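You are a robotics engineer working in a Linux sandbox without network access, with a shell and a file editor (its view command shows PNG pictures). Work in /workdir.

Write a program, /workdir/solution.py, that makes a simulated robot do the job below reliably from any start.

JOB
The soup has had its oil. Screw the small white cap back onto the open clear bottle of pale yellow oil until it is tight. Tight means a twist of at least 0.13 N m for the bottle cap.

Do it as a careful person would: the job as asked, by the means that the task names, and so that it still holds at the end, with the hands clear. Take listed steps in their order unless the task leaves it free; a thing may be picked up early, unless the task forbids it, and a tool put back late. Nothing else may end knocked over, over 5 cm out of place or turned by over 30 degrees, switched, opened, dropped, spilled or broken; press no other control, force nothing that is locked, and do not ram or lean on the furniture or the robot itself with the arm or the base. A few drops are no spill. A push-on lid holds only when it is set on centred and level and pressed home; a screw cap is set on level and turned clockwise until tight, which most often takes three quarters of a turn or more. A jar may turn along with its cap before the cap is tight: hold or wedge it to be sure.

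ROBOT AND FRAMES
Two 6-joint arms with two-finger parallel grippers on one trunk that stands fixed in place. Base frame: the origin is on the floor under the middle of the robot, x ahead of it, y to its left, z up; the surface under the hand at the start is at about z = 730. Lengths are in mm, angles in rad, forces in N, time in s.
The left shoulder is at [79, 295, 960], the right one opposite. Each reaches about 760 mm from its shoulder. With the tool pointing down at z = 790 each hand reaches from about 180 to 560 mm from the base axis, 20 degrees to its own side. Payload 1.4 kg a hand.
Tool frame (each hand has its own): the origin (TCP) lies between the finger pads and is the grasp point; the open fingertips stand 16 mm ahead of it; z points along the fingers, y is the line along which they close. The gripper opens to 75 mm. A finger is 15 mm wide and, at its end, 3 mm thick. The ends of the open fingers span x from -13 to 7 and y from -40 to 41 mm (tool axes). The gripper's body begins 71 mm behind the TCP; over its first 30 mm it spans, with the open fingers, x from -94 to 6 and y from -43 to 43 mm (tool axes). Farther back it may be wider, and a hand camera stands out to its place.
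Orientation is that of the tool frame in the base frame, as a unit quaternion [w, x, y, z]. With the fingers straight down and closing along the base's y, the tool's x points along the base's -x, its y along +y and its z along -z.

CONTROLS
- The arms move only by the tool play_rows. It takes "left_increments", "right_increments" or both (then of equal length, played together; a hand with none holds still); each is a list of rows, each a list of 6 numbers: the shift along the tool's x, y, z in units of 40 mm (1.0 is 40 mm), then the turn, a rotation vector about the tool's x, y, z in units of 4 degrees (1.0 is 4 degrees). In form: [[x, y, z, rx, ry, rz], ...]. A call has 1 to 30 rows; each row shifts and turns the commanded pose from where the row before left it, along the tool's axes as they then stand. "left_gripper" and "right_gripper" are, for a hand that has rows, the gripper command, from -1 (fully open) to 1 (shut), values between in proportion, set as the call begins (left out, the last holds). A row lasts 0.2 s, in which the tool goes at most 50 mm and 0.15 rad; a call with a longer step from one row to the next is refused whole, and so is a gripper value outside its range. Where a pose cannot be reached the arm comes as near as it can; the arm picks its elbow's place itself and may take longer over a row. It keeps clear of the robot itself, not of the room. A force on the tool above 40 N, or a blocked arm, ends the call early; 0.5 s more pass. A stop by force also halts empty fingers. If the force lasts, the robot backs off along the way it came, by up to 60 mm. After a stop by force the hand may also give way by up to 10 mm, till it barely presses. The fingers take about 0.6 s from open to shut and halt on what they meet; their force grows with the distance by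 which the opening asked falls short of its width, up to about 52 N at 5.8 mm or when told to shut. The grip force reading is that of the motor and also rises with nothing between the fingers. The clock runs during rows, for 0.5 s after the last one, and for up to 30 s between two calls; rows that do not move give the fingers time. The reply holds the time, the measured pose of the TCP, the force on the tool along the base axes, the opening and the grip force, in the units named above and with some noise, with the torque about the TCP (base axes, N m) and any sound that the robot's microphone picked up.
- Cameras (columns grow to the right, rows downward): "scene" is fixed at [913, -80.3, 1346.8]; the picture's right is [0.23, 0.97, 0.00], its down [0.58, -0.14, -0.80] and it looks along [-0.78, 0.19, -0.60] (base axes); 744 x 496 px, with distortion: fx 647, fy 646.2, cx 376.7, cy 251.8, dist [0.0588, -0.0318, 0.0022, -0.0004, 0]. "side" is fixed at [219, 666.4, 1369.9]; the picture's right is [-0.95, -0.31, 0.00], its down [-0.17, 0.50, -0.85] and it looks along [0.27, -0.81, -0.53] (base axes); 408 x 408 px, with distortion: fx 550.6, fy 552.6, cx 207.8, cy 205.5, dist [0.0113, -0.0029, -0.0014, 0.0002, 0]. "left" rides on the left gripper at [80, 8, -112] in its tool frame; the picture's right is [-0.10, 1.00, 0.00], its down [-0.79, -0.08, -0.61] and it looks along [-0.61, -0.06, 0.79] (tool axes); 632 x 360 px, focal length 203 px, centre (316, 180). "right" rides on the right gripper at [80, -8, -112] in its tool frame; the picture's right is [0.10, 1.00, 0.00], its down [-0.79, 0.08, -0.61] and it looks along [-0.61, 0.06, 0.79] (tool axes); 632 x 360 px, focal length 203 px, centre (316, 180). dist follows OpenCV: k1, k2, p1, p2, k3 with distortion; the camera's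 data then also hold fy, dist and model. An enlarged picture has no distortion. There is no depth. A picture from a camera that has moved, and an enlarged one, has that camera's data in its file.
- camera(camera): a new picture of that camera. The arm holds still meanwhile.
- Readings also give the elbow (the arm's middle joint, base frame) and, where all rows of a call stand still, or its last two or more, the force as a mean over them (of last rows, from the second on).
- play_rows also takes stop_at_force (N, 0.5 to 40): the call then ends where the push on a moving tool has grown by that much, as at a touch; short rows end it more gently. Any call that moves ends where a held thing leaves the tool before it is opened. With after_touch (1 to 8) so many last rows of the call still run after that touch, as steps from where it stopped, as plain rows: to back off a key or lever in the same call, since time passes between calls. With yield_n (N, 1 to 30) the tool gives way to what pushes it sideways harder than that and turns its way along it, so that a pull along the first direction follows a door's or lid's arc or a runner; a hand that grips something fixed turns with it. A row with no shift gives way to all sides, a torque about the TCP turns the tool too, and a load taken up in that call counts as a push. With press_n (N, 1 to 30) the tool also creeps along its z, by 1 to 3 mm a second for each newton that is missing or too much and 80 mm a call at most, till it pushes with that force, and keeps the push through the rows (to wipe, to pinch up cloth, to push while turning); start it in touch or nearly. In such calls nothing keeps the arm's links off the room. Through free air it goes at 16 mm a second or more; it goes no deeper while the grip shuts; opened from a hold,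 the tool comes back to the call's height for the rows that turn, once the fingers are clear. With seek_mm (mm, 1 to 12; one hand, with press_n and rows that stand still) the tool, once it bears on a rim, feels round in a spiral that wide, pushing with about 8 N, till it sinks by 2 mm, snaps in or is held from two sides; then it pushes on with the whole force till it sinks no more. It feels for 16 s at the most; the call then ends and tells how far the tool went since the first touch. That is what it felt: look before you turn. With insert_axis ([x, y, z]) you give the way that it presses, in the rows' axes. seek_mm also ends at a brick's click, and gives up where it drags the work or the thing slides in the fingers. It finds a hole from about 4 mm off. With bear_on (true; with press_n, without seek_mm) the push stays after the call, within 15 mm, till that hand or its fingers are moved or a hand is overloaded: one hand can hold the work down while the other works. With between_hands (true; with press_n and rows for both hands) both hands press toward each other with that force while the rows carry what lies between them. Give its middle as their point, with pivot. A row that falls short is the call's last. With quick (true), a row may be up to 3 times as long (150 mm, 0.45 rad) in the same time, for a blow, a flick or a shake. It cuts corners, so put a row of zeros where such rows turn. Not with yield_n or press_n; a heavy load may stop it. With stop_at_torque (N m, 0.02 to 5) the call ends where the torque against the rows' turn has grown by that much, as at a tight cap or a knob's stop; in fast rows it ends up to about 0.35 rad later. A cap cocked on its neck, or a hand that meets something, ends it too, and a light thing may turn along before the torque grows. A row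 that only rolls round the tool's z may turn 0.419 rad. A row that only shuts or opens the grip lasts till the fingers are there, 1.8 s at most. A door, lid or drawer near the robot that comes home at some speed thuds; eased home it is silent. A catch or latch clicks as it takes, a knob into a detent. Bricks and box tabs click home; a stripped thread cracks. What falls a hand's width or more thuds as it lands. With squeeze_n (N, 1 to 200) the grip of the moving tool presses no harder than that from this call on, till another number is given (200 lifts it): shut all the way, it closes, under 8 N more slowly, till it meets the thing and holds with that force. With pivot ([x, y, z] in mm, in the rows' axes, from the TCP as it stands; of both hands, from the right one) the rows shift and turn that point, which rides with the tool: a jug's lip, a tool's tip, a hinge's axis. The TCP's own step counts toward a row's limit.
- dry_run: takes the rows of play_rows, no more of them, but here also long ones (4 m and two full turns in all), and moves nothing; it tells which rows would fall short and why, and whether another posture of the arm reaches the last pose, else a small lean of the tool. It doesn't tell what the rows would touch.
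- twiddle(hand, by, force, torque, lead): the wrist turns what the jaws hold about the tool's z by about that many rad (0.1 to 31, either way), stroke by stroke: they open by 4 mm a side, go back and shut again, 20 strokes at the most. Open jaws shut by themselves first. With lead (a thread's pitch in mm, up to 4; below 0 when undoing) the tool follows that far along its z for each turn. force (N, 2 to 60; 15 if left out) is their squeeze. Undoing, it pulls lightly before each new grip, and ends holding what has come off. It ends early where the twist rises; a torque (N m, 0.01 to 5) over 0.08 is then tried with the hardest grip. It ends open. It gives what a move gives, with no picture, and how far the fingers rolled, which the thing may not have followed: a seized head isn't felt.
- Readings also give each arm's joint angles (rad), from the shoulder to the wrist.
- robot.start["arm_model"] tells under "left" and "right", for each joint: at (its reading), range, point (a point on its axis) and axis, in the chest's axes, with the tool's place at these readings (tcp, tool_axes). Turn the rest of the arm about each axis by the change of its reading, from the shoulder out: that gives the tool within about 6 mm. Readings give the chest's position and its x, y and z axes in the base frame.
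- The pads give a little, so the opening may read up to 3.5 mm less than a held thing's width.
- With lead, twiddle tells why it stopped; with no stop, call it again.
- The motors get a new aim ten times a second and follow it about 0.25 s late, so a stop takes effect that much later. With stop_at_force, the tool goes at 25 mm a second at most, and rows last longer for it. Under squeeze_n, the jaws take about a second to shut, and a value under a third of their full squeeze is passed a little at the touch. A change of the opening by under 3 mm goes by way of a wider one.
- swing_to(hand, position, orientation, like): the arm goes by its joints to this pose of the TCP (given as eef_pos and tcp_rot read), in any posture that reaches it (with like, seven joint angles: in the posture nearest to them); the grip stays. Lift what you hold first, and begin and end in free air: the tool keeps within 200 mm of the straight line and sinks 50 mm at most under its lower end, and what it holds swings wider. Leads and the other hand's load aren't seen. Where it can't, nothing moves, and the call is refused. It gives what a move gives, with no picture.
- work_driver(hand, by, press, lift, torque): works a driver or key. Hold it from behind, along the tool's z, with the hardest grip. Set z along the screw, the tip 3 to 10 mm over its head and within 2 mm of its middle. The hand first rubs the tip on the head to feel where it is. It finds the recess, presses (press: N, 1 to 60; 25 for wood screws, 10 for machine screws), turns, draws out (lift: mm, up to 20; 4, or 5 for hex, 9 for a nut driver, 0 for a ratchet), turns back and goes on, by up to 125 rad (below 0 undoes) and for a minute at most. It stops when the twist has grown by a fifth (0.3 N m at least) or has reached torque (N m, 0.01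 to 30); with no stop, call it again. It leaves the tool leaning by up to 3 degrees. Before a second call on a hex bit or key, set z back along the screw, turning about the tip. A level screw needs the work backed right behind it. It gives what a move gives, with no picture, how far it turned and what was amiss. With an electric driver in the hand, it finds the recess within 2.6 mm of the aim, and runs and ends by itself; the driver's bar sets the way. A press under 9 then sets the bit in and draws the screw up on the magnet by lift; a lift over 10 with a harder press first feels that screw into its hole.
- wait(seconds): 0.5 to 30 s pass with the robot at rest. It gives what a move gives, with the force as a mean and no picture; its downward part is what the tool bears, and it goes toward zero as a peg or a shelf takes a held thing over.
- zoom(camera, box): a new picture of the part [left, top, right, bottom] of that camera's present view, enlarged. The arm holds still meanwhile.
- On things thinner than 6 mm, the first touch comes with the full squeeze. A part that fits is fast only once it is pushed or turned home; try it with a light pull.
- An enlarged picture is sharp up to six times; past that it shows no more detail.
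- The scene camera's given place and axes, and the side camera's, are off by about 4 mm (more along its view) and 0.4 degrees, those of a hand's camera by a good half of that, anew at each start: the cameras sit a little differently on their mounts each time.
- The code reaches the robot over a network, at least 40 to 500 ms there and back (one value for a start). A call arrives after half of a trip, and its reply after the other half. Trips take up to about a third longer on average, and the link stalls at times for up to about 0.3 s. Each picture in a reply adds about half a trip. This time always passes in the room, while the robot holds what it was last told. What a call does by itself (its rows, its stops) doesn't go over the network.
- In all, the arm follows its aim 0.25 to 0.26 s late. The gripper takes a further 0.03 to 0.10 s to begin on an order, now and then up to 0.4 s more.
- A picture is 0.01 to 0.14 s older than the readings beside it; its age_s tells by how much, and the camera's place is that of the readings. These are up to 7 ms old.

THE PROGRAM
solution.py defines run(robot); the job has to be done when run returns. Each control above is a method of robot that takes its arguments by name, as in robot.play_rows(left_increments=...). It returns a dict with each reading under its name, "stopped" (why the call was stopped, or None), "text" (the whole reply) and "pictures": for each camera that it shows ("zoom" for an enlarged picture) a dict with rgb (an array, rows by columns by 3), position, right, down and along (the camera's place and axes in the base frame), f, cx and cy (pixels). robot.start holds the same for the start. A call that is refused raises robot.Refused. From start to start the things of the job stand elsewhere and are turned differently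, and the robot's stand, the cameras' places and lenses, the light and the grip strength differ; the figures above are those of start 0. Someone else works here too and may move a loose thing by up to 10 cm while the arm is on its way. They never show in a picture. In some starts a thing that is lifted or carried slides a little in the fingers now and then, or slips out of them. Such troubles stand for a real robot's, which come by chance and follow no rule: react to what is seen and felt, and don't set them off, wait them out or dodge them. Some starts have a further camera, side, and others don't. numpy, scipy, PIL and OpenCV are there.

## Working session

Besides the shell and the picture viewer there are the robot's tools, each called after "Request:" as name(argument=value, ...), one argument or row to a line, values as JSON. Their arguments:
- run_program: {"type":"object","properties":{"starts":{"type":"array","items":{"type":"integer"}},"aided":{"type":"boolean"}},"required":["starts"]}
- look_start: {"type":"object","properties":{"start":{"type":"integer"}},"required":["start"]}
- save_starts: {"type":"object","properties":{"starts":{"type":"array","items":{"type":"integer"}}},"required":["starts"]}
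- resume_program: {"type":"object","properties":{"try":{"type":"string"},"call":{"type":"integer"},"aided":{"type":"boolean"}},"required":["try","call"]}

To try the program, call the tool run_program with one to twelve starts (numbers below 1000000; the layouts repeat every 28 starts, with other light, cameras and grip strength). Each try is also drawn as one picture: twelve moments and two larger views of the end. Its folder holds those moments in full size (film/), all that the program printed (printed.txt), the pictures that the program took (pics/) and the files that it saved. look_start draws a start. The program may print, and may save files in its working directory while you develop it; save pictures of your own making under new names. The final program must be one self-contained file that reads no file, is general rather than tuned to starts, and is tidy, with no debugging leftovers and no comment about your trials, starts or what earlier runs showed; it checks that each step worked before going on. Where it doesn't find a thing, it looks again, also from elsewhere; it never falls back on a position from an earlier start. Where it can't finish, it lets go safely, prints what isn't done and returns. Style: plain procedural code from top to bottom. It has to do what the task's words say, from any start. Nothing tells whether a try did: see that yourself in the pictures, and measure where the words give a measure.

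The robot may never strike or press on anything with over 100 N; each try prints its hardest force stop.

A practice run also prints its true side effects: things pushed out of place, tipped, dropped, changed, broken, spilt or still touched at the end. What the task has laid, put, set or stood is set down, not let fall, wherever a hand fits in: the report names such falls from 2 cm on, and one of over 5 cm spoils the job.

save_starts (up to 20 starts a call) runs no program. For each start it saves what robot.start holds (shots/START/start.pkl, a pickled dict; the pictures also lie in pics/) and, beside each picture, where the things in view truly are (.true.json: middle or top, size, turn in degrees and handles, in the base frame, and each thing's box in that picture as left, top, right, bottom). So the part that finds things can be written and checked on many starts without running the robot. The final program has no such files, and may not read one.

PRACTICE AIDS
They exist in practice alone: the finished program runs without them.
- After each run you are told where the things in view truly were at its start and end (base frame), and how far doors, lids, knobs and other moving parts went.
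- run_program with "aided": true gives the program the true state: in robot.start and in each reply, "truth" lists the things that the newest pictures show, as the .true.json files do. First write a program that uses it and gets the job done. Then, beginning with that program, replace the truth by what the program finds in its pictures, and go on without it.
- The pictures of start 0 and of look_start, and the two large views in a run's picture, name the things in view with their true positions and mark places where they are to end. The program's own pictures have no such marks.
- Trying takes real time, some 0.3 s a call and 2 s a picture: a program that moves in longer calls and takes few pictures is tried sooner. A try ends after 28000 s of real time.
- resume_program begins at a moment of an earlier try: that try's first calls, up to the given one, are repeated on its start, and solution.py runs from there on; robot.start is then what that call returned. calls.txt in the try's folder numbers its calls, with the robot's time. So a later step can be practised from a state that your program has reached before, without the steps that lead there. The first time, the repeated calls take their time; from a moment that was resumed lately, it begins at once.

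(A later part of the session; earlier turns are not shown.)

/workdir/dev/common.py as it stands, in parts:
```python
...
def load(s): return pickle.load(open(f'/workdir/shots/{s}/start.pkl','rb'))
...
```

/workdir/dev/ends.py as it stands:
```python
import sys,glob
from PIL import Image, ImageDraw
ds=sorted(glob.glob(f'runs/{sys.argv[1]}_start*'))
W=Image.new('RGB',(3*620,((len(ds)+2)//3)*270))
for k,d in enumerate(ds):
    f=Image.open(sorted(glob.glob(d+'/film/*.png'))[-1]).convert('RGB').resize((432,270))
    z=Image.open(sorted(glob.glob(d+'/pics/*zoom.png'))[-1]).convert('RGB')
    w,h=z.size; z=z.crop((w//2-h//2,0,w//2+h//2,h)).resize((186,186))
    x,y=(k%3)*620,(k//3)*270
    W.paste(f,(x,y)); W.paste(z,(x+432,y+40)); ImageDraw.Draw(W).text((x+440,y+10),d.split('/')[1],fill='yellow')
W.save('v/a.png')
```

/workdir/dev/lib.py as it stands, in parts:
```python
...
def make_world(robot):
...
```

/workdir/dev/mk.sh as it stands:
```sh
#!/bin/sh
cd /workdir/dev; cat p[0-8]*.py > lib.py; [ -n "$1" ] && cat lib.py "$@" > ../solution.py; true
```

Request:
run_program(
  starts=[171183,845050],
)

```text
start 171183: the program ran to its end; ended at 98 s after 47 calls; force stops 0; side effects: none; picture: runs/071_start171183/film.png
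truly, at the start (base frame, mm): almond oil bottle middle [412.0, 24.0, 805.0], turned 81.0 degrees; marrow piece middle [411.0, -141.0, 825.0], turned 90.0 degrees; green pepper piece middle [439.0, -102.0, 824.0], turned 90.0 degrees; tomato piece middle [434.0, -144.0, 821.0], turned 90.0 degrees; cabbage piece middle [455.0, -74.0, 825.0], turned 90.0 degrees; marrow piece middle [450.0, -123.0, 823.0], turned 90.0 degrees; bottle cap middle [403.0, -255.0, 867.0], turned 87.0 degrees; cabbage piece middle [468.0, -100.0, 825.0], turned 90.0 degrees; green pepper piece middle [470.0, -114.0, 825.0], turned 90.0 degrees; onion piece middle [471.0, -55.0, 823.0], turned 90.0 degrees; marrow piece middle [448.0, -181.0, 824.0], turned 90.0 degrees; onion piece middle [478.0, -80.0, 823.0], turned 90.0 degrees; marrow piece middle [486.0, -110.0, 825.0], turned 90.0 degrees; tomato piece middle [478.0, -142.0, 820.0], turned 90.0 degrees; onion piece middle [476.0, -178.0, 823.0], turned 90.0 degrees; marrow piece middle [466.0, -201.0, 825.0], turned 90.0 degrees
truly, at the end (base frame, mm): almond oil bottle middle [408.0, 23.0, 805.0], turned 80.0 degrees; onion piece middle [471.0, -55.0, 823.0], turned 90.0 degrees; cabbage piece middle [455.0, -74.0, 825.0], turned 90.0 degrees; marrow piece middle [508.0, -42.0, 825.0], turned 90.0 degrees; bottle cap middle [403.0, -255.0, 867.0], turned 87.0 degrees; onion piece middle [478.0, -80.0, 823.0], turned 90.0 degrees; green pepper piece middle [439.0, -102.0, 824.0], turned 90.0 degrees; pumpkin piece middle [506.0, -62.0, 822.0], turned 90.0 degrees; cabbage piece middle [468.0, -100.0, 825.0], turned 90.0 degrees; tomato piece middle [501.0, -90.0, 822.0], turned 90.0 degrees; green pepper piece middle [470.0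, -114.0, 825.0], turned 90.0 degrees; marrow piece middle [450.0, -123.0, 823.0], turned 90.0 degrees; marrow piece middle [486.0, -110.0, 825.0], turned 90.0 degrees; marrow piece middle [411.0, -141.0, 825.0], turned 90.0 degrees; green pepper piece middle [528.0, -94.0, 825.0], turned 90.0 degrees; cabbage piece middle [518.0, -106.0, 826.0], turned 90.0 degrees
Trouble: the bottle does not come down to the table

start 845050: the program ran to its end; ended at 92 s after 38 calls; force stops 0; side effects: none; picture: runs/071_start845050/film.png
truly, at the start (base frame, mm): almond oil bottle middle [350.0, -102.0, 802.0], turned 93.0 degrees; bottle cap middle [452.0, -306.0, 867.0], turned 87.0 degrees; marrow piece middle [461.0, -191.0, 825.0], turned 90.0 degrees; tomato piece middle [484.0, -195.0, 821.0], turned 90.0 degrees; marrow piece middle [498.0, -231.0, 824.0], turned 90.0 degrees; green pepper piece middle [489.0, -152.0, 824.0], turned 90.0 degrees; marrow piece middle [500.0, -173.0, 823.0], turned 90.0 degrees; olive oil bottle middle [452.0, -306.0, 804.0], turned 87.0 degrees; marrow piece middle [516.0, -251.0, 825.0], turned 90.0 degrees; green pepper piece middle [520.0, -164.0, 825.0], turned 90.0 degrees; cabbage piece middle [505.0, -124.0, 825.0], turned 90.0 degrees; cabbage piece middle [518.0, -150.0, 825.0], turned 90.0 degrees; onion piece middle [526.0, -228.0, 823.0], turned 90.0 degrees; tomato piece middle [528.0, -193.0, 820.0], turned 90.0 degrees; marrow piece middle [536.0, -160.0, 825.0], turned 90.0 degrees; onion piece middle [528.0, -130.0, 823.0], turned 90.0 degrees
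truly, at the end (base frame, mm): almond oil bottle middle [377.0, 37.0, 802.0], turned 93.0 degrees; bottle cap middle [452.0, -306.0, 867.0], turned 87.0 degrees; onion piece middle [521.0, -105.0, 823.0], turned 90.0 degrees; cabbage piece middle [505.0, -124.0, 825.0], turned 90.0 degrees; olive oil bottle middle [452.0, -306.0, 804.0], turned 87.0 degrees; onion piece middle [504.0, -136.0, 825.0], turned 90.0 degrees; green pepper piece middle [489.0, -152.0, 824.0], turned 90.0 degrees; marrow piece middle [558.0, -92.0, 825.0], turned 90.0 degrees; onion piece middle [528.0, -130.0, 823.0], turned 90.0 degrees; marrow piece middle [461.0, -191.0, 825.0], turned 90.0 degrees; cabbage piece middle [518.0, -150.0, 825.0], turned 90.0 degrees; pumpkin piece middle [556.0, -112.0, 822.0], turned 90.0 degrees; marrow piece middle [498.0, -231.0, 824.0], turned 90.0 degrees; marrow piece middle [516.0, -251.0, 825.0], turned 90.0 degrees; marrow piece middle [500.0, -173.0, 823.0], turned 90.0 degrees; green pepper piece middle [520.0, -164.0, 825.0], turned 90.0 degrees
```

```bash
cd /workdir; cat runs/071_*/log.txt | cut -c1-150
```

```text
 #11 cap [539.  142.  744.8] -> [ 0.2 -0.1  0.4] share 1.00
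 #14 mouth [412.  26. 875.] -> [0.8 0.1 0.1] share 1.00
 #14 t=38 make_room 
  MODE ['corner']
  forced corner
  plan_carry  _ bottle [412.8  26.1 875.1] [365.   55.  875.1] -> (<h-88 t0> 38 20)
  #14 t=38 take  bottle [412.8  26.1 875.1] <h-88 t0>
   #19 mouth [412.8  26.1 875. ] -> [ 0.1 -0.3  0.3] share 0.97
   grip left 10 -> 21.3
   grip left 45 -> 21.0
  take -> [412.8  25.8 875.3]
  #26 t=69 carry  [364.9  54.8 858.5]<h-88 t0> 38
     at [414.6  24.8 897.4] off [ 1.8 -0.8  0.9] w 21.0 F [-1.3, 1.9, -2.0] None
     at [364.9  55.8 893.5] off [ 0.   1.  -2.9] w 21.0 F [5.8, -3.6, -1.0] None
     at [364.   55.5 878.2] off [-0.9  0.7 -0.3] w 21.0 F [-3.7, 4.1, -1.6] None
     at [364.1  54.8 873.2] off [-0.8  0.  -2.2] w 21.0 F [-0.4, 0.4, 0.2] None
     at [364.1  55.1 873.1] off [-0.8  0.3  0.6] w 21.0 F [-4.0, 4.1, -0.8] None
     at [365.1  55.2 872.8] off [0.2 0.4 3.4] w 21.0 F [0.4, 0.2, 3.1] None
   loaded off [-0.8 -0.2  6.3] w 21.0
     at [364.1  54.6 872.8] off [-0.8 -0.2  6.3] w 21.0 F [-2.2, 2.7, 3.6] None
   #35 mouth [365.4  55.1 890.5] -> [-1.2  0.3  0.1] share 0.88
   set_down off [ 0.4  0.  15.2] bad [array([365.4,  54.8, 873.7])]
  #35 TROUBLE in carry the bottle does not come down to the table
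 GAVE UP step
 #35 t=78 carry  [412.7  25.6 858.5]<h-88 t0> 38
    at [365.3  55.6 893.4] off [-0.1  0.8 -3.1] w 21.0 F [0.8, -0.2, -3.1] None
    at [412.4  26.4 895.2] off [-0.3  0.8 -1.2] w 21.0 F [-9.5, 8.6, -4.7] None
    at [413.4  25.5 880.3] off [ 0.7 -0.1  1.8] w 21.0 F [7.1, -7.4, -0.4] None
    at [412.4  24.7 875.7] off [-0.3 -0.9  0.2] w 21.0 F [4.6, -3.3, -0.8] None
    at [413.4  25.4 873. ] off [ 0.6 -0.1  0.5] w 21.0 F [4.2, -6.1, 0.0] None
    at [412.4  25.4 868.6] off [-0.4 -0.1 -0.9] w 21.0 F [4.5, -4.0, 0.4] None
    at [412.4  26.5 866.2] off [-0.3  0.9 -0.2] w 21.0 F [4.8, -5.1, -1.3] None
    at [411.9  25.2 863.7] off [-0.8 -0.4  0.2] w 21.0 F [8.4, -8.3, -0.3] None
    at [412.5  26.2 859.9] off [-0.2  0.6 -0.5] w 21.0 F [4.0, -4.1, -0.1] None
    at [411.5  24.6 859.2] off [-1.2 -1.   2.8] w 21.0 F [0.6, -0.9, 0.9] None
  set_down off [-2.  -0.3  0.6] bad [array([365.4,  54.8, 873.7])]
 [0, 134, 353, 750, 731, 993, 875, 931, 663, 616]
 end 47 97.7 real 409
 #11 cap [589.   90.  744.8] -> [-0.5  0.7  0.5] share 0.97
 #14 mouth [ 349. -102.  875.] -> [ 1.7  3.4 -0. ] share 0.88
 #14 t=40 make_room 
  MODE ['slid']
  plan_carry  _ bottle [350.7 -98.6 875. ] [380.  40. 875.] -> (<h-54 t24> 18 20)
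  #14 t=40 take  bottle [350.7 -98.6 875. ] <h-54 t24>
   #19 mouth [350.7 -98.6 875. ] -> [-0.5 -1.9 -0.9] share 0.96
   grip left 10 -> 20.5
   grip left 45 -> 20.5
  take -> [ 350.2 -100.5  874.1]
  #29 t=77 carry  [378.7  39.6 855.6]<h-54 t24> 18
     at [347.9 -99.5 872.7] off [-1.   1.5 -0.9] w 20.5 F [-4.3, 5.4, -3.8] None
     at [377.3  39.7 871.3] off [-1.4  0.1 -2.3] w 20.5 F [6.7, -4.9, -2.3] None
     at [376.9  40.3 866. ] off [-1.8  0.7 -0.6] w 20.5 F [1.1, -1.2, 0.0] None
     at [376.9  40.3 865.5] off [-1.8  0.7  1.9] w 20.5 F [-0.2, 0.4, 1.4] None
   loaded off [-1.8  0.5  4.8] w 20.5
     at [376.9  40.1 865.4] off [-1.8  0.5  4.8] w 20.5 F [-1.0, 0.3, 4.3] None
   #36 mouth [378.9  39.5 886.6] -> [0.7 0.8 0. ] share 0.12
   set_down off [-2.  -1.6 12.3] bad []
 make_room -> heading=59.99999999999999 stroke=[75.9 10.9]
 [0, 201, 477, 781, 703, 1206, 982, 904, 460, 867]
 end 38 91.8 real 258
```

```bash
cd /workdir/dev; cat > t53.py <<'EOF'
import sys, glob, pickle, numpy as np, cv2, lib as L
cv2.setNumThreads(1)
class R: pass
old = {l.split()[0]: l[l.index('['):].strip() for l in open('/tmp/t52.txt') if '[' in l}
for f in sorted(glob.glob('../shots/*/start.pkl'))[int(sys.argv[1])::2]:
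    r = R(); r.start = pickle.load(open(f, 'rb')); w = L.make_world(r); k = f.split('/')[2]
    new = [int(v['matches']) for v in w['views']]
    if any(a < 0.85 * b or a > 1.3 * b for a, b in zip(new, eval(old[k]))): print(k, new, old[k], flush=True)
print('done')
EOF
export OMP_NUM_THREADS=1 OPENBLAS_NUM_THREADS=1; python3 t53.py 0 & python3 t53.py 1; wait
./mk.sh; cp lib.py ../solution.py; cp lib.py lib_072.bak; cd ..; python3 - <<'EOF'
import glob, random
src = open('solution.py').read(); compile(src, 's', 'exec')
print('long:', [i for i, l in enumerate(src.splitlines()) if len(l) > 120])
used = {int(p.split('start')[1].split('_')[0]) for p in glob.glob('runs/*_start*')}
random.seed(672)
out = []
for L in [25, 10, 19, 22, 26, 23, 24, 8, 16, 12, 3, 13]:
    while True:
        s = 28 * random.randrange(20, 35000) + L
        if s not in used: break
    out.append(s)
print(out)
EOF
diff dev/lib_067.bak solution.py
```

```text
20 [0, 141, 37, 425] [0, 141, 55, 390]
done
done
long: []
[33233, 195282, 392971, 319810, 469866, 171691, 400844, 34896, 487300, 9700, 91451, 328173]
229a230
> FEWEST_MATCHES = 20
285c286,287
<     if len(here) < 12:
---
>     """The matches that one pose explains; none if they are so few that they may agree by chance."""
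>     if len(here) < FEWEST_MATCHES:
288c290
<     return chosen & (chosen.sum() >= 10)
---
>     return chosen & (chosen.sum() >= FEWEST_MATCHES)
292c294
<     """The pose that fits the old print and moves the anchor least: the print repeats."""
---
>     """The pose that best fits the old print, of those that move the anchor little: the print repeats."""
294c296
<     best, least = view["pose"], 45.0
---
>     best, most = view["pose"], 0
306,307c308,309
<         if moved < least:
<             best, least = pose, moved
---
>         if moved < 45 and chosen.sum() > most:
>             best, most = pose, chosen.sum()
1114c1116
<     world["load"] = {"thing": thing, "from": true_pose(arm), "lift": 0}
---
>     world["load"] = {"thing": thing, "top": top, "from": true_pose(arm), "lift": 0}
1129,1130c1131,1132
< def set_down(world, goal):
<     """Lowers the left hand's load till it stands, and only then lets go.
---
> def touch_down(world, goal):
>     """Lowers the left hand till its load touches; returns how far above goal the hand then is.
1132,1138c1134,1139
<     Where the hand stays far above the goal, the load has either met something or slid down in the
<     fingers.  It is then let go only at the place it came from, where the touch tells which it was."""
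<     arm, load, thing = world["left"], world["load"], world["load"]["thing"]
<     move(world, arm, raised(goal, 2), shift=5, free=False)
<     arm["bears"] = 0.0
<     for depth in (2, 6, 10):
<         move(world, arm, raised(goal, -depth), shift=3, free=False)
---
>     The steps are small, because a load that has slid down in the fingers tilts when it is pressed."""
>     arm = world["left"]
>     short = true_pose(arm)[2, 3] - goal[2, 3]
>     for height in [*(step for step in range(20, 2, -3) if step < short - 2), 2, -2, -6]:
>         arm["bears"] *= height > 0
>         move(world, arm, raised(goal, height), shift=4, free=False)
1140c1141
<         if not 1.5 < short < 8:
---
>         if short > max(height + 3.5, 5) or (height < 0 and short < 1.5):
1141a1143,1159
>     arm["bears"] = 0.0
>     return short
> 
> 
> def unmoved_in_hand(world):
>     """Whether the left camera shows the load's top just where it was in the fingers when it was taken."""
>     load, view = world["load"], look(world, "left")
>     top = apply(true_pose(world["left"]) @ np.linalg.inv(load["from"]), load["top"])
>     measure = SIGHTS[load["thing"]["sight"]][2]
>     point, share = measure(close_up(world, view, top, 30), top, 3, 0.7)
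>     return share >= 0.45 and np.linalg.norm(point - top) < 4
> 
> 
> def set_down(world, goal):
>     """Lowers the left hand's load till it stands, and only then lets go."""
>     arm, load, thing = world["left"], world["load"], world["load"]["thing"]
>     short = touch_down(world, goal)
1143,1145c1161,1164
<     if held and short >= 8 and goal is not load["from"]:
<         load["lift"] += short
<         load["stuck at"] = apply(true_pose(arm), thing["in_hand"])
---
>     # An early touch means that the load has met something, unless it has slid down in the fingers.
>     if held and short >= 8 and goal is not load["from"] and unmoved_in_hand(world):
>         world["bad places"].append(apply(true_pose(arm), thing["in_hand"]))
>         load["lift"] = HIGH_LIFT
1147,1148d1165
<     if short < 8 and "stuck at" in load:
<         world["bad places"].append(load["stuck at"])
```

Request:
run_program(
  starts=[33233,195282,392971,319810,469866,171691,400844,34896,487300,9700,91451,328173],
)

```text
start 33233: the program ran to its end; ended at 344 s after 213 calls; force stops 0; side effects: none; picture: runs/072_start33233/film.png
truly, at the start (base frame, mm): almond oil bottle middle [469.0, -35.0, 805.0], turned 141.0 degrees; marrow piece middle [461.0, -191.0, 825.0], turned 90.0 degrees; green pepper piece middle [489.0, -152.0, 824.0], turned 90.0 degrees; cabbage piece middle [505.0, -124.0, 825.0], turned 90.0 degrees; tomato piece middle [484.0, -194.0, 821.0], turned 90.0 degrees; marrow piece middle [500.0, -173.0, 823.0], turned 90.0 degrees; cabbage piece middle [518.0, -150.0, 825.0], turned 90.0 degrees; bottle cap middle [453.0, -305.0, 867.0], turned 87.0 degrees; onion piece middle [521.0, -105.0, 823.0], turned 90.0 degrees; green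 pepper piece middle [520.0, -164.0, 825.0], turned 90.0 degrees; onion piece middle [528.0, -130.0, 823.0], turned 90.0 degrees; marrow piece middle [498.0, -231.0, 824.0], turned 90.0 degrees; marrow piece middle [536.0, -160.0, 825.0], turned 90.0 degrees; tomato piece middle [528.0, -192.0, 820.0], turned 90.0 degrees; tomato piece middle [551.0, -140.0, 822.0], turned 90.0 degrees; onion piece middle [526.0, -228.0, 823.0], turned 90.0 degrees
truly, at the end (base frame, mm): almond oil bottle middle [467.0, -38.0, 805.0], turned 145.0 degrees; bottle cap middle [453.0, -305.0, 867.0], turned 87.0 degrees; salt shaker middle [410.0, 370.0, 774.0], turned 100.0 degrees; olive oil bottle middle [453.0, -305.0, 804.0], turned 87.0 degrees; green pepper piece middle [477.0, -222.0, 825.0], turned 90.0 degrees; marrow piece middle [461.0, -191.0, 825.0], turned 90.0 degrees; pepper shaker middle [400.0, 450.0, 774.0], turned 70.0 degrees; marrow piece middle [498.0, -231.0, 824.0], turned 90.0 degrees; marrow piece middle [516.0, -251.0, 825.0], turned 90.0 degrees; tomato piece middle [484.0, -194.0, 821.0], turned 90.0 degrees; onion piece middle [526.0, -228.0, 823.0], turned 90.0 degrees; marrow piece middle [500.0, -173.0, 823.0], turned 90.0 degrees; marrow piece middle [550.0, -246.0, 822.0], turned 90.0 degrees; green pepper piece middle [489.0, -152.0, 824.0], turned 90.0 degrees; cabbage piece middle [555.0, -228.0, 826.0], turned 90.0 degrees; tomato piece middle [528.0, -192.0, 820.0], turned 90.0 degrees
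The cap is on and tight: 0.31 N m after 278 degrees.

start 195282: the program ran to its end; ended at 395 s after 229 calls; force stops 0; side effects: none; picture: runs/072_start195282/film.png
truly, at the start (base frame, mm): almond oil bottle middle [350.0, -102.0, 802.0], turned 93.0 degrees; marrow piece middle [461.0, -191.0, 825.0], turned 90.0 degrees; green pepper piece middle [489.0, -152.0, 824.0], turned 90.0 degrees; bottle cap middle [453.0, -305.0, 867.0], turned 87.0 degrees; tomato piece middle [484.0, -194.0, 821.0], turned 90.0 degrees; marrow piece middle [500.0, -173.0, 823.0], turned 90.0 degrees; cabbage piece middle [505.0, -124.0, 825.0], turned 90.0 degrees; cabbage piece middle [518.0, -150.0, 825.0], turned 90.0 degrees; marrow piece middle [498.0, -231.0, 824.0], turned 90.0 degrees; green pepper piece middle [520.0, -164.0, 825.0], turned 90.0 degrees; onion piece middle [521.0, -105.0, 823.0], turned 90.0 degrees; onion piece middle [528.0, -130.0, 823.0], turned 90.0 degrees; tomato piece middle [528.0, -192.0, 820.0], turned 90.0 degrees; marrow piece middle [536.0, -160.0, 825.0], turned 90.0 degrees; marrow piece middle [516.0, -251.0, 825.0], turned 90.0 degrees; onion piece middle [526.0, -228.0, 823.0], turned 90.0 degrees
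truly, at the end (base frame, mm): almond oil bottle middle [361.0, -89.0, 802.0], turned 65.0 degrees; bottle cap middle [453.0, -305.0, 867.0], turned 87.0 degrees; salt shaker middle [410.0, 370.0, 774.0], turned 100.0 degrees; olive oil bottle middle [453.0, -305.0, 804.0], turned 87.0 degrees; marrow piece middle [461.0, -191.0, 825.0], turned 90.0 degrees; pepper shaker middle [400.0, 450.0, 774.0], turned 70.0 degrees; marrow piece middle [498.0, -231.0, 824.0], turned 90.0 degrees; marrow piece middle [516.0, -251.0, 825.0], turned 90.0 degrees; tomato piece middle [484.0, -194.0, 821.0], turned 90.0 degrees; bottle cap middle [361.0, -89.0, 870.0], turned -155.0 degrees; onion piece middle [526.0, -228.0, 823.0], turned 90.0 degrees; marrow piece middle [500.0, -173.0, 823.0], turned 90.0 degrees; marrow piece middle [550.0, -246.0, 822.0], turned 90.0 degrees; green pepper piece middle [489.0, -152.0, 824.0], turned 90.0 degrees; cabbage piece middle [555.0, -228.0, 826.0], turned 90.0 degrees; tomato piece middle [528.0, -192.0, 820.0], turned 90.0 degrees
The cap is on and tight: 0.31 N m after 368 degrees.

start 392971: the program ran to its end; ended at 327 s after 198 calls; force stops 0; side effects: none; picture: runs/072_start392971/film.png
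truly, at the start (base frame, mm): almond oil bottle middle [412.0, 24.0, 805.0], turned 81.0 degrees; marrow piece middle [411.0, -141.0, 825.0], turned 90.0 degrees; green pepper piece middle [439.0, -102.0, 824.0], turned 90.0 degrees; tomato piece middle [434.0, -144.0, 821.0], turned 90.0 degrees; cabbage piece middle [455.0, -74.0, 825.0], turned 90.0 degrees; green pepper piece middle [427.0, -172.0, 825.0], turned 90.0 degrees; marrow piece middle [450.0, -123.0, 823.0], turned 90.0 degrees; bottle cap middle [403.0, -255.0, 867.0], turned 87.0 degrees; cabbage piece middle [468.0, -100.0, 825.0], turned 90.0 degrees; onion piece middle [471.0, -55.0, 823.0], turned 90.0 degrees; green pepper piece middle [470.0, -114.0, 825.0], turned 90.0 degrees; onion piece middle [478.0, -80.0, 823.0], turned 90.0 degrees; marrow piece middle [448.0, -181.0, 824.0], turned 90.0 degrees; marrow piece middle [486.0, -110.0, 825.0], turned 90.0 degrees; tomato piece middle [478.0, -142.0, 820.0], turned 90.0 degrees; onion piece middle [476.0, -178.0, 823.0], turned 90.0 degrees
truly, at the end (base frame, mm): almond oil bottle middle [412.0, 14.0, 805.0], turned 71.0 degrees; bottle cap middle [403.0, -255.0, 867.0], turned 87.0 degrees; olive oil bottle middle [403.0, -255.0, 804.0], turned 87.0 degrees; salt shaker middle [360.0, 420.0, 774.0], turned 100.0 degrees; green pepper piece middle [427.0, -172.0, 825.0], turned 90.0 degrees; marrow piece middle [466.0, -201.0, 825.0], turned 90.0 degrees; marrow piece middle [448.0, -181.0, 824.0], turned 90.0 degrees; marrow piece middle [411.0, -141.0, 825.0], turned 90.0 degrees; onion piece middle [476.0, -178.0, 823.0], turned 90.0 degrees; tomato piece middle [434.0, -144.0, 821.0], turned 90.0 degrees; marrow piece middle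 [500.0, -196.0, 822.0], turned 90.0 degrees; pepper shaker middle [350.0, 500.0, 774.0], turned 70.0 degrees; cabbage piece middle [505.0, -178.0, 826.0], turned 90.0 degrees; steel ladle middle [455.0, -448.0, 742.0], turned -126.0 degrees; cabbage piece middle [506.0, -171.0, 826.0], turned 90.0 degrees; marrow piece middle [450.0, -123.0, 823.0], turned 90.0 degrees
The cap is on and tight: 0.36 N m after 287 degrees.

start 319810: the program ran to its end; ended at 310 s after 189 calls; force stops 0; side effects: none; picture: runs/072_start319810/film.png
truly, at the start (base frame, mm): almond oil bottle middle [318.0, -73.0, 802.0], turned -105.0 degrees; marrow piece middle [411.0, -191.0, 825.0], turned 90.0 degrees; bottle cap middle [402.0, -306.0, 867.0], turned 87.0 degrees; tomato piece middle [434.0, -195.0, 821.0], turned 90.0 degrees; green pepper piece middle [439.0, -152.0, 824.0], turned 90.0 degrees; marrow piece middle [450.0, -173.0, 823.0], turned 90.0 degrees; cabbage piece middle [455.0, -124.0, 825.0], turned 90.0 degrees; marrow piece middle [448.0, -231.0, 824.0], turned 90.0 degrees; cabbage piece middle [468.0, -150.0, 825.0], turned 90.0 degrees; green pepper piece middle [470.0, -164.0, 825.0], turned 90.0 degrees; onion piece middle [478.0, -130.0, 823.0], turned 90.0 degrees; onion piece middle [471.0, -105.0, 823.0], turned 90.0 degrees; tomato piece middle [478.0, -193.0, 820.0], turned 90.0 degrees; marrow piece middle [466.0, -251.0, 825.0], turned 90.0 degrees; marrow piece middle [486.0, -160.0, 825.0], turned 90.0 degrees; onion piece middle [476.0, -228.0, 823.0], turned 90.0 degrees
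truly, at the end (base frame, mm): almond oil bottle middle [313.0, -74.0, 802.0], turned -109.0 degrees; bottle cap middle [402.0, -306.0, 867.0], turned 87.0 degrees; olive oil bottle middle [402.0, -306.0, 804.0], turned 87.0 degrees; salt shaker middle [360.0, 370.0, 774.0], turned 100.0 degrees; marrow piece middle [448.0, -231.0, 824.0], turned 90.0 degrees; marrow piece middle [466.0, -251.0, 825.0], turned 90.0 degrees; marrow piece middle [411.0, -191.0, 825.0], turned 90.0 degrees; tomato piece middle [434.0, -195.0, 821.0], turned 90.0 degrees; onion piece middle [476.0, -228.0, 823.0], turned 90.0 degrees; marrow piece middle [500.0, -246.0, 822.0], turned 90.0 degrees; pepper shaker middle [350.0, 450.0, 774.0], turned 70.0 degrees; cabbage piece middle [505.0, -228.0, 826.0], turned 90.0 degrees; marrow piece middle [450.0, -173.0, 823.0], turned 90.0 degrees; cabbage piece middle [506.0, -221.0, 826.0], turned 90.0 degrees; tomato piece middle [478.0, -193.0, 820.0], turned 90.0 degrees; green pepper piece middle [439.0, -152.0, 824.0], turned 90.0 degrees
The cap is on and tight: 0.33 N m after 280 degrees.

start 469866: the program ran to its end; ended at 324 s after 199 calls; force stops 0; side effects: none; picture: runs/072_start469866/film.png
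truly, at the start (base frame, mm): almond oil bottle middle [568.0, -34.0, 805.0], turned 28.0 degrees; marrow piece middle [461.0, -191.0, 825.0], turned 90.0 degrees; green pepper piece middle [489.0, -152.0, 824.0], turned 90.0 degrees; cabbage piece middle [505.0, -124.0, 825.0], turned 90.0 degrees; tomato piece middle [484.0, -194.0, 821.0], turned 90.0 degrees; onion piece middle [504.0, -136.0, 825.0], turned 90.0 degrees; green pepper piece middle [477.0, -222.0, 825.0], turned 90.0 degrees; marrow piece middle [500.0, -173.0, 823.0], turned 90.0 degrees; cabbage piece middle [518.0, -150.0, 825.0], turned 90.0 degrees; bottle cap middle [453.0, -305.0, 867.0], turned 87.0 degrees; onion piece middle [521.0, -105.0, 823.0], turned 90.0 degrees; green pepper piece middle [520.0, -164.0, 825.0], turned 90.0 degrees; onion piece middle [528.0, -130.0, 823.0], turned 90.0 degrees; marrow piece middle [498.0, -231.0, 824.0], turned 90.0 degrees; marrow piece middle [536.0, -160.0, 825.0], turned 90.0 degrees; tomato piece middle [528.0, -192.0, 820.0], turned 90.0 degrees
truly, at the end (base frame, mm): almond oil bottle middle [579.0, -37.0, 805.0], turned 31.0 degrees; bottle cap middle [453.0, -305.0, 867.0], turned 87.0 degrees; salt shaker middle [410.0, 370.0, 774.0], turned 100.0 degrees; olive oil bottle middle [453.0, -305.0, 804.0], turned 87.0 degrees; green pepper piece middle [477.0, -222.0, 825.0], turned 90.0 degrees; marrow piece middle [461.0, -191.0, 825.0], turned 90.0 degrees; marrow piece middle [498.0, -231.0, 824.0], turned 90.0 degrees; pepper shaker middle [400.0, 450.0, 774.0], turned 70.0 degrees; marrow piece middle [516.0, -251.0, 825.0], turned 90.0 degrees; tomato piece middle [484.0, -194.0, 821.0], turned 90.0 degrees; onion piece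 middle [526.0, -228.0, 823.0], turned 90.0 degrees; marrow piece middle [500.0, -173.0, 823.0], turned 90.0 degrees; marrow piece middle [550.0, -246.0, 822.0], turned 90.0 degrees; green pepper piece middle [489.0, -152.0, 824.0], turned 90.0 degrees; cabbage piece middle [555.0, -228.0, 826.0], turned 90.0 degrees; tomato piece middle [528.0, -192.0, 820.0], turned 90.0 degrees
The cap is on and tight: 0.38 N m after 278 degrees.

start 171691: the program ran to its end; ended at 387 s after 207 calls; force stops 0; side effects: none; picture: runs/072_start171691/film.png
truly, at the start (base frame, mm): almond oil bottle middle [478.0, 30.0, 802.0], turned 7.0 degrees; green pepper piece middle [439.0, -152.0, 824.0], turned 90.0 degrees; cabbage piece middle [455.0, -124.0, 825.0], turned 90.0 degrees; onion piece middle [454.0, -136.0, 825.0], turned 90.0 degrees; onion piece middle [471.0, -105.0, 823.0], turned 90.0 degrees; tomato piece middle [434.0, -195.0, 821.0], turned 90.0 degrees; marrow piece middle [450.0, -173.0, 823.0], turned 90.0 degrees; cabbage piece middle [468.0, -150.0, 825.0], turned 90.0 degrees; onion piece middle [478.0, -130.0, 823.0], turned 90.0 degrees; marrow piece middle [448.0, -231.0, 824.0], turned 90.0 degrees; marrow piece middle [508.0, -92.0, 825.0], turned 90.0 degrees; pumpkin piece middle [506.0, -112.0, 822.0], turned 90.0 degrees; bottle cap middle [402.0, -306.0, 867.0], turned 87.0 degrees; tomato piece middle [478.0, -193.0, 820.0], turned 90.0 degrees; tomato piece middle [501.0, -140.0, 822.0], turned 90.0 degrees; onion piece middle [476.0, -228.0, 823.0], turned 90.0 degrees
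truly, at the end (base frame, mm): almond oil bottle middle [473.0, 34.0, 802.0], turned 6.0 degrees; bottle cap middle [402.0, -306.0, 867.0], turned 87.0 degrees; olive oil bottle middle [402.0, -306.0, 804.0], turned 87.0 degrees; salt shaker middle [360.0, 370.0, 774.0], turned 100.0 degrees; marrow piece middle [448.0, -231.0, 824.0], turned 90.0 degrees; tomato piece middle [434.0, -195.0, 821.0], turned 90.0 degrees; onion piece middle [476.0, -228.0, 823.0], turned 90.0 degrees; pepper shaker middle [350.0, 450.0, 774.0], turned 70.0 degrees; marrow piece middle [500.0, -246.0, 822.0], turned 90.0 degrees; marrow piece middle [450.0, -173.0, 823.0], turned 90.0 degrees; tomato piece middle [478.0, -193.0, 820.0], turned 90.0 degrees; green pepper piece middle [439.0, -152.0, 824.0], turned 90.0 degrees; cabbage piece middle [468.0, -150.0, 825.0], turned 90.0 degrees; tomato piece middle [517.0, -197.0, 824.0], turned 90.0 degrees; marrow piece middle [486.0, -160.0, 825.0], turned 90.0 degrees; onion piece middle [454.0, -136.0, 825.0], turned 90.0 degrees
The cap is on and tight: 0.38 N m after 278 degrees.

start 400844: the program ran to its end; ended at 266 s after 150 calls; force stops 0; side effects: none; picture: runs/072_start400844/film.png
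truly, at the start (base frame, mm): almond oil bottle middle [366.0, 61.0, 802.0], turned 53.0 degrees; marrow piece middle [461.0, -141.0, 825.0], turned 90.0 degrees; green pepper piece middle [489.0, -102.0, 824.0], turned 90.0 degrees; salt shaker middle [410.0, 420.0, 774.0], turned 100.0 degrees; tomato piece middle [484.0, -145.0, 821.0], turned 90.0 degrees; bottle cap middle [452.0, -256.0, 867.0], turned 87.0 degrees; cabbage piece middle [505.0, -74.0, 825.0], turned 90.0 degrees; marrow piece middle [500.0, -123.0, 823.0], turned 90.0 degrees; cabbage piece middle [518.0, -100.0, 825.0], turned 90.0 degrees; marrow piece middle [498.0, -181.0, 824.0], turned 90.0 degrees; onion piece middle [521.0, -55.0, 823.0], turned 90.0 degrees; onion piece middle [528.0, -80.0, 823.0], turned 90.0 degrees; marrow piece middle [536.0, -110.0, 825.0], turned 90.0 degrees; tomato piece middle [528.0, -143.0, 820.0], turned 90.0 degrees; onion piece middle [526.0, -178.0, 823.0], turned 90.0 degrees; marrow piece middle [516.0, -201.0, 825.0], turned 90.0 degrees
truly, at the end (base frame, mm): almond oil bottle middle [365.0, 62.0, 802.0], turned 54.0 degrees; bottle cap middle [452.0, -256.0, 867.0], turned 87.0 degrees; salt shaker middle [410.0, 420.0, 774.0], turned 100.0 degrees; olive oil bottle middle [452.0, -256.0, 804.0], turned 87.0 degrees; bottle cap middle [365.0, 62.0, 870.0], turned -57.0 degrees; marrow piece middle [516.0, -201.0, 825.0], turned 90.0 degrees; marrow piece middle [498.0, -181.0, 824.0], turned 90.0 degrees; pepper shaker middle [400.0, 500.0, 774.0], turned 70.0 degrees; marrow piece middle [461.0, -141.0, 825.0], turned 90.0 degrees; tomato piece middle [484.0, -145.0, 821.0], turned 90.0 degrees; onion piece middle [526.0, -178.0,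 823.0], turned 90.0 degrees; marrow piece middle [550.0, -196.0, 822.0], turned 90.0 degrees; cabbage piece middle [555.0, -178.0, 826.0], turned 90.0 degrees; marrow piece middle [500.0, -123.0, 823.0], turned 90.0 degrees; steel ladle middle [504.0, -449.0, 742.0], turned -126.0 degrees; tomato piece middle [528.0, -143.0, 820.0], turned 90.0 degrees
The cap is on and tight: 0.41 N m after 277 degrees.

start 34896: the program ran to its end; ended at 294 s after 155 calls; force stops 0; side effects: none; picture: runs/072_start34896/film.png
truly, at the start (base frame, mm): almond oil bottle middle [334.0, 5.0, 802.0], turned -162.0 degrees; cabbage piece middle [455.0, -174.0, 825.0], turned 90.0 degrees; green pepper piece middle [439.0, -202.0, 824.0], turned 90.0 degrees; salt shaker middle [360.0, 320.0, 774.0], turned 100.0 degrees; onion piece middle [471.0, -155.0, 823.0], turned 90.0 degrees; cabbage piece middle [468.0, -200.0, 825.0], turned 90.0 degrees; onion piece middle [478.0, -180.0, 823.0], turned 90.0 degrees; marrow piece middle [450.0, -223.0, 823.0], turned 90.0 degrees; tomato piece middle [434.0, -245.0, 821.0], turned 90.0 degrees; marrow piece middle [508.0, -142.0, 825.0], turned 90.0 degrees; pumpkin piece middle [506.0, -162.0, 822.0], turned 90.0 degrees; marrow piece middle [486.0, -210.0, 825.0], turned 90.0 degrees; tomato piece middle [501.0, -190.0, 822.0], turned 90.0 degrees; tomato piece middle [478.0, -243.0, 820.0], turned 90.0 degrees; marrow piece middle [448.0, -281.0, 824.0], turned 90.0 degrees; pepper shaker middle [350.0, 400.0, 774.0], turned 70.0 degrees
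truly, at the end (base frame, mm): almond oil bottle middle [333.0, 13.0, 802.0], turned 173.0 degrees; bottle cap middle [402.0, -356.0, 867.0], turned 87.0 degrees; salt shaker middle [360.0, 320.0, 774.0], turned 100.0 degrees; marrow piece middle [448.0, -281.0, 824.0], turned 90.0 degrees; olive oil bottle middle [402.0, -356.0, 804.0], turned 87.0 degrees; marrow piece middle [466.0, -301.0, 825.0], turned 90.0 degrees; tomato piece middle [434.0, -245.0, 821.0], turned 90.0 degrees; pepper shaker middle [350.0, 400.0, 774.0], turned 70.0 degrees; onion piece middle [476.0, -278.0, 823.0], turned 90.0 degrees; marrow piece middle [450.0, -223.0, 823.0], turned 90.0 degrees; green pepper piece middle [439.0, -202.0, 824.0], turned 90.0 degrees; marrow piece middle [500.0, -296.0, 822.0], turned 90.0 degrees; tomato piece middle [478.0, -243.0, 820.0], turned 90.0 degrees; cabbage piece middle [468.0, -200.0, 825.0], turned 90.0 degrees; marrow piece middle [486.0, -210.0, 825.0], turned 90.0 degrees; cabbage piece middle [455.0, -174.0, 825.0], turned 90.0 degrees
The cap is on and tight: 0.32 N m after 296 degrees.

start 487300: the program ran to its end; ended at 297 s after 155 calls; force stops 0; side effects: none; picture: runs/072_start487300/film.png
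truly, at the start (base frame, mm): almond oil bottle middle [355.0, -12.0, 802.0], turned -74.0 degrees; marrow piece middle [461.0, -141.0, 825.0], turned 90.0 degrees; bottle cap middle [452.0, -256.0, 867.0], turned 87.0 degrees; green pepper piece middle [477.0, -172.0, 825.0], turned 90.0 degrees; tomato piece middle [484.0, -145.0, 821.0], turned 90.0 degrees; green pepper piece middle [489.0, -102.0, 824.0], turned 90.0 degrees; marrow piece middle [500.0, -123.0, 823.0], turned 90.0 degrees; onion piece middle [504.0, -86.0, 825.0], turned 90.0 degrees; cabbage piece middle [505.0, -74.0, 825.0], turned 90.0 degrees; marrow piece middle [498.0, -181.0, 824.0], turned 90.0 degrees; cabbage piece middle [518.0, -100.0, 825.0], turned 90.0 degrees; green pepper piece middle [520.0, -114.0, 825.0], turned 90.0 degrees; onion piece middle [521.0, -55.0, 823.0], turned 90.0 degrees; onion piece middle [528.0, -80.0, 823.0], turned 90.0 degrees; tomato piece middle [528.0, -143.0, 820.0], turned 90.0 degrees; marrow piece middle [516.0, -201.0, 825.0], turned 90.0 degrees
truly, at the end (base frame, mm): almond oil bottle middle [353.0, -11.0, 802.0], turned -74.0 degrees; bottle cap middle [452.0, -256.0, 867.0], turned 87.0 degrees; salt shaker middle [410.0, 420.0, 774.0], turned 100.0 degrees; olive oil bottle middle [452.0, -256.0, 804.0], turned 87.0 degrees; green pepper piece middle [477.0, -172.0, 825.0], turned 90.0 degrees; marrow piece middle [498.0, -181.0, 824.0], turned 90.0 degrees; marrow piece middle [516.0, -201.0, 825.0], turned 90.0 degrees; pepper shaker middle [400.0, 500.0, 774.0], turned 70.0 degrees; marrow piece middle [461.0, -141.0, 825.0], turned 90.0 degrees; tomato piece middle [484.0, -145.0, 821.0], turned 90.0 degrees; onion piece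 middle [526.0, -178.0, 823.0], turned 90.0 degrees; marrow piece middle [550.0, -196.0, 822.0], turned 90.0 degrees; cabbage piece middle [555.0, -178.0, 826.0], turned 90.0 degrees; marrow piece middle [500.0, -123.0, 823.0], turned 90.0 degrees; steel ladle middle [504.0, -449.0, 742.0], turned -126.0 degrees; cabbage piece middle [556.0, -171.0, 826.0], turned 90.0 degrees
The cap is on and tight: 0.43 N m after 282 degrees.

start 9700: the program ran to its end; ended at 262 s after 148 calls; force stops 0; side effects: none; picture: runs/072_start9700/film.png
truly, at the start (base frame, mm): almond oil bottle middle [367.0, 72.0, 802.0], turned -168.0 degrees; marrow piece middle [461.0, -141.0, 825.0], turned 90.0 degrees; green pepper piece middle [489.0, -102.0, 824.0], turned 90.0 degrees; tomato piece middle [484.0, -144.0, 821.0], turned 90.0 degrees; bottle cap middle [453.0, -255.0, 867.0], turned 87.0 degrees; cabbage piece middle [505.0, -74.0, 825.0], turned 90.0 degrees; marrow piece middle [500.0, -123.0, 823.0], turned 90.0 degrees; cabbage piece middle [518.0, -100.0, 825.0], turned 90.0 degrees; onion piece middle [521.0, -55.0, 823.0], turned 90.0 degrees; green pepper piece middle [520.0, -114.0, 825.0], turned 90.0 degrees; marrow piece middle [498.0, -181.0, 824.0], turned 90.0 degrees; onion piece middle [528.0, -80.0, 823.0], turned 90.0 degrees; marrow piece middle [536.0, -110.0, 825.0], turned 90.0 degrees; tomato piece middle [528.0, -142.0, 820.0], turned 90.0 degrees; salt shaker middle [410.0, 420.0, 774.0], turned 100.0 degrees; onion piece middle [526.0, -178.0, 823.0], turned 90.0 degrees
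truly, at the end (base frame, mm): almond oil bottle middle [367.0, 72.0, 802.0], turned -170.0 degrees; bottle cap middle [453.0, -255.0, 867.0], turned 87.0 degrees; salt shaker middle [410.0, 420.0, 774.0], turned 100.0 degrees; olive oil bottle middle [453.0, -255.0, 804.0], turned 87.0 degrees; bottle cap middle [367.0, 72.0, 870.0], turned -62.0 degrees; marrow piece middle [516.0, -201.0, 825.0], turned 90.0 degrees; marrow piece middle [498.0, -181.0, 824.0], turned 90.0 degrees; pepper shaker middle [400.0, 500.0, 774.0], turned 70.0 degrees; marrow piece middle [461.0, -141.0, 825.0], turned 90.0 degrees; tomato piece middle [484.0, -144.0, 821.0], turned 90.0 degrees; onion piece middle [526.0, -178.0, 823.0], turned 90.0 degrees; marrow piece middle [550.0, -196.0, 822.0], turned 90.0 degrees; cabbage piece middle [555.0, -178.0, 826.0], turned 90.0 degrees; marrow piece middle [500.0, -123.0, 823.0], turned 90.0 degrees; steel ladle middle [505.0, -448.0, 742.0], turned -126.0 degrees; cabbage piece middle [556.0, -171.0, 826.0], turned 90.0 degrees
The cap is on and tight: 0.34 N m after 279 degrees.

start 91451: the program ran to its end; ended at 297 s after 164 calls; force stops 0; side effects: none; picture: runs/072_start91451/film.png
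truly, at the start (base frame, mm): almond oil bottle middle [379.0, -23.0, 802.0], turned -97.0 degrees; marrow piece middle [461.0, -191.0, 825.0], turned 90.0 degrees; bottle cap middle [452.0, -306.0, 867.0], turned 87.0 degrees; green pepper piece middle [489.0, -152.0, 824.0], turned 90.0 degrees; tomato piece middle [484.0, -195.0, 821.0], turned 90.0 degrees; marrow piece middle [500.0, -173.0, 823.0], turned 90.0 degrees; cabbage piece middle [505.0, -124.0, 825.0], turned 90.0 degrees; marrow piece middle [498.0, -231.0, 824.0], turned 90.0 degrees; cabbage piece middle [518.0, -150.0, 825.0], turned 90.0 degrees; onion piece middle [521.0, -105.0, 823.0], turned 90.0 degrees; onion piece middle [528.0, -130.0, 823.0], turned 90.0 degrees; tomato piece middle [528.0, -193.0, 820.0], turned 90.0 degrees; marrow piece middle [536.0, -160.0, 825.0], turned 90.0 degrees; marrow piece middle [516.0, -251.0, 825.0], turned 90.0 degrees; onion piece middle [526.0, -228.0, 823.0], turned 90.0 degrees; olive oil bottle middle [452.0, -306.0, 804.0], turned 87.0 degrees
truly, at the end (base frame, mm): almond oil bottle middle [380.0, -22.0, 802.0], turned -97.0 degrees; bottle cap middle [452.0, -306.0, 867.0], turned 87.0 degrees; salt shaker middle [410.0, 370.0, 774.0], turned 100.0 degrees; olive oil bottle middle [452.0, -306.0, 804.0], turned 87.0 degrees; marrow piece middle [461.0, -191.0, 825.0], turned 90.0 degrees; pepper shaker middle [400.0, 450.0, 774.0], turned 70.0 degrees; marrow piece middle [498.0, -231.0, 824.0], turned 90.0 degrees; marrow piece middle [516.0, -251.0, 825.0], turned 90.0 degrees; tomato piece middle [484.0, -195.0, 821.0], turned 90.0 degrees; onion piece middle [526.0, -228.0, 823.0], turned 90.0 degrees; marrow piece middle [500.0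, -173.0, 823.0], turned 90.0 degrees; marrow piece middle [550.0, -246.0, 822.0], turned 90.0 degrees; green pepper piece middle [489.0, -152.0, 824.0], turned 90.0 degrees; cabbage piece middle [555.0, -228.0, 826.0], turned 90.0 degrees; tomato piece middle [528.0, -193.0, 820.0], turned 90.0 degrees; cabbage piece middle [518.0, -150.0, 825.0], turned 90.0 degrees
The cap is on and tight: 0.40 N m after 279 degrees.

start 328173: the program ran to its end; ended at 256 s after 148 calls; force stops 0; side effects: none; picture: runs/072_start328173/film.png
truly, at the start (base frame, mm): almond oil bottle middle [451.0, 98.0, 802.0], turned -149.0 degrees; salt shaker middle [410.0, 370.0, 774.0], turned 100.0 degrees; pepper shaker middle [400.0, 450.0, 774.0], turned 70.0 degrees; green pepper piece middle [489.0, -152.0, 824.0], turned 90.0 degrees; cabbage piece middle [505.0, -124.0, 825.0], turned 90.0 degrees; tomato piece middle [484.0, -195.0, 821.0], turned 90.0 degrees; onion piece middle [521.0, -105.0, 823.0], turned 90.0 degrees; marrow piece middle [500.0, -173.0, 823.0], turned 90.0 degrees; cabbage piece middle [518.0, -150.0, 825.0], turned 90.0 degrees; onion piece middle [528.0, -130.0, 823.0], turned 90.0 degrees; bottle cap middle [452.0, -306.0, 867.0], turned 87.0 degrees; marrow piece middle [498.0, -231.0, 824.0], turned 90.0 degrees; marrow piece middle [536.0, -160.0, 825.0], turned 90.0 degrees; marrow piece middle [558.0, -92.0, 825.0], turned 90.0 degrees; tomato piece middle [528.0, -193.0, 820.0], turned 90.0 degrees; pumpkin piece middle [556.0, -112.0, 822.0], turned 90.0 degrees
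truly, at the end (base frame, mm): almond oil bottle middle [451.0, 98.0, 802.0], turned -149.0 degrees; bottle cap middle [452.0, -306.0, 867.0], turned 87.0 degrees; salt shaker middle [410.0, 370.0, 774.0], turned 100.0 degrees; olive oil bottle middle [452.0, -306.0, 804.0], turned 87.0 degrees; bottle cap middle [451.0, 98.0, 870.0], turned -102.0 degrees; pepper shaker middle [400.0, 450.0, 774.0], turned 70.0 degrees; marrow piece middle [498.0, -231.0, 824.0], turned 90.0 degrees; marrow piece middle [516.0, -251.0, 825.0], turned 90.0 degrees; tomato piece middle [484.0, -195.0, 821.0], turned 90.0 degrees; onion piece middle [526.0, -228.0, 823.0], turned 90.0 degrees; marrow piece middle [500.0, -173.0, 823.0], turned 90.0 degrees; marrow piece middle [550.0, -246.0, 822.0], turned 90.0 degrees; green pepper piece middle [489.0, -152.0, 824.0], turned 90.0 degrees; tomato piece middle [528.0, -193.0, 820.0], turned 90.0 degrees; cabbage piece middle [518.0, -150.0, 825.0], turned 90.0 degrees; soup bowl middle [565.0, 425.0, 758.0], turned 160.0 degrees
The cap is on and tight: 0.48 N m after 278 degrees.
```

```bash
cd /workdir; python3 dev/ends.py 072; python3 -c "
from PIL import Image; import glob
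fs=[]
for s in ('195282','34896','400844'): fs+=sorted(glob.glob(f'runs/072_start{s}/pics/*zoom.png'))[-1:]
a=[Image.open(f).convert('RGB') for f in fs]
W=sum(i.width for i in a); m=Image.new('RGB',(W,max(i.height for i in a))); x=0
for i in a: m.paste(i,(x,0)); x+=i.width
m.save('v/b.png')"; cmp solution.py runs/072_start195282/solution.py && echo same
```

```text
same
```

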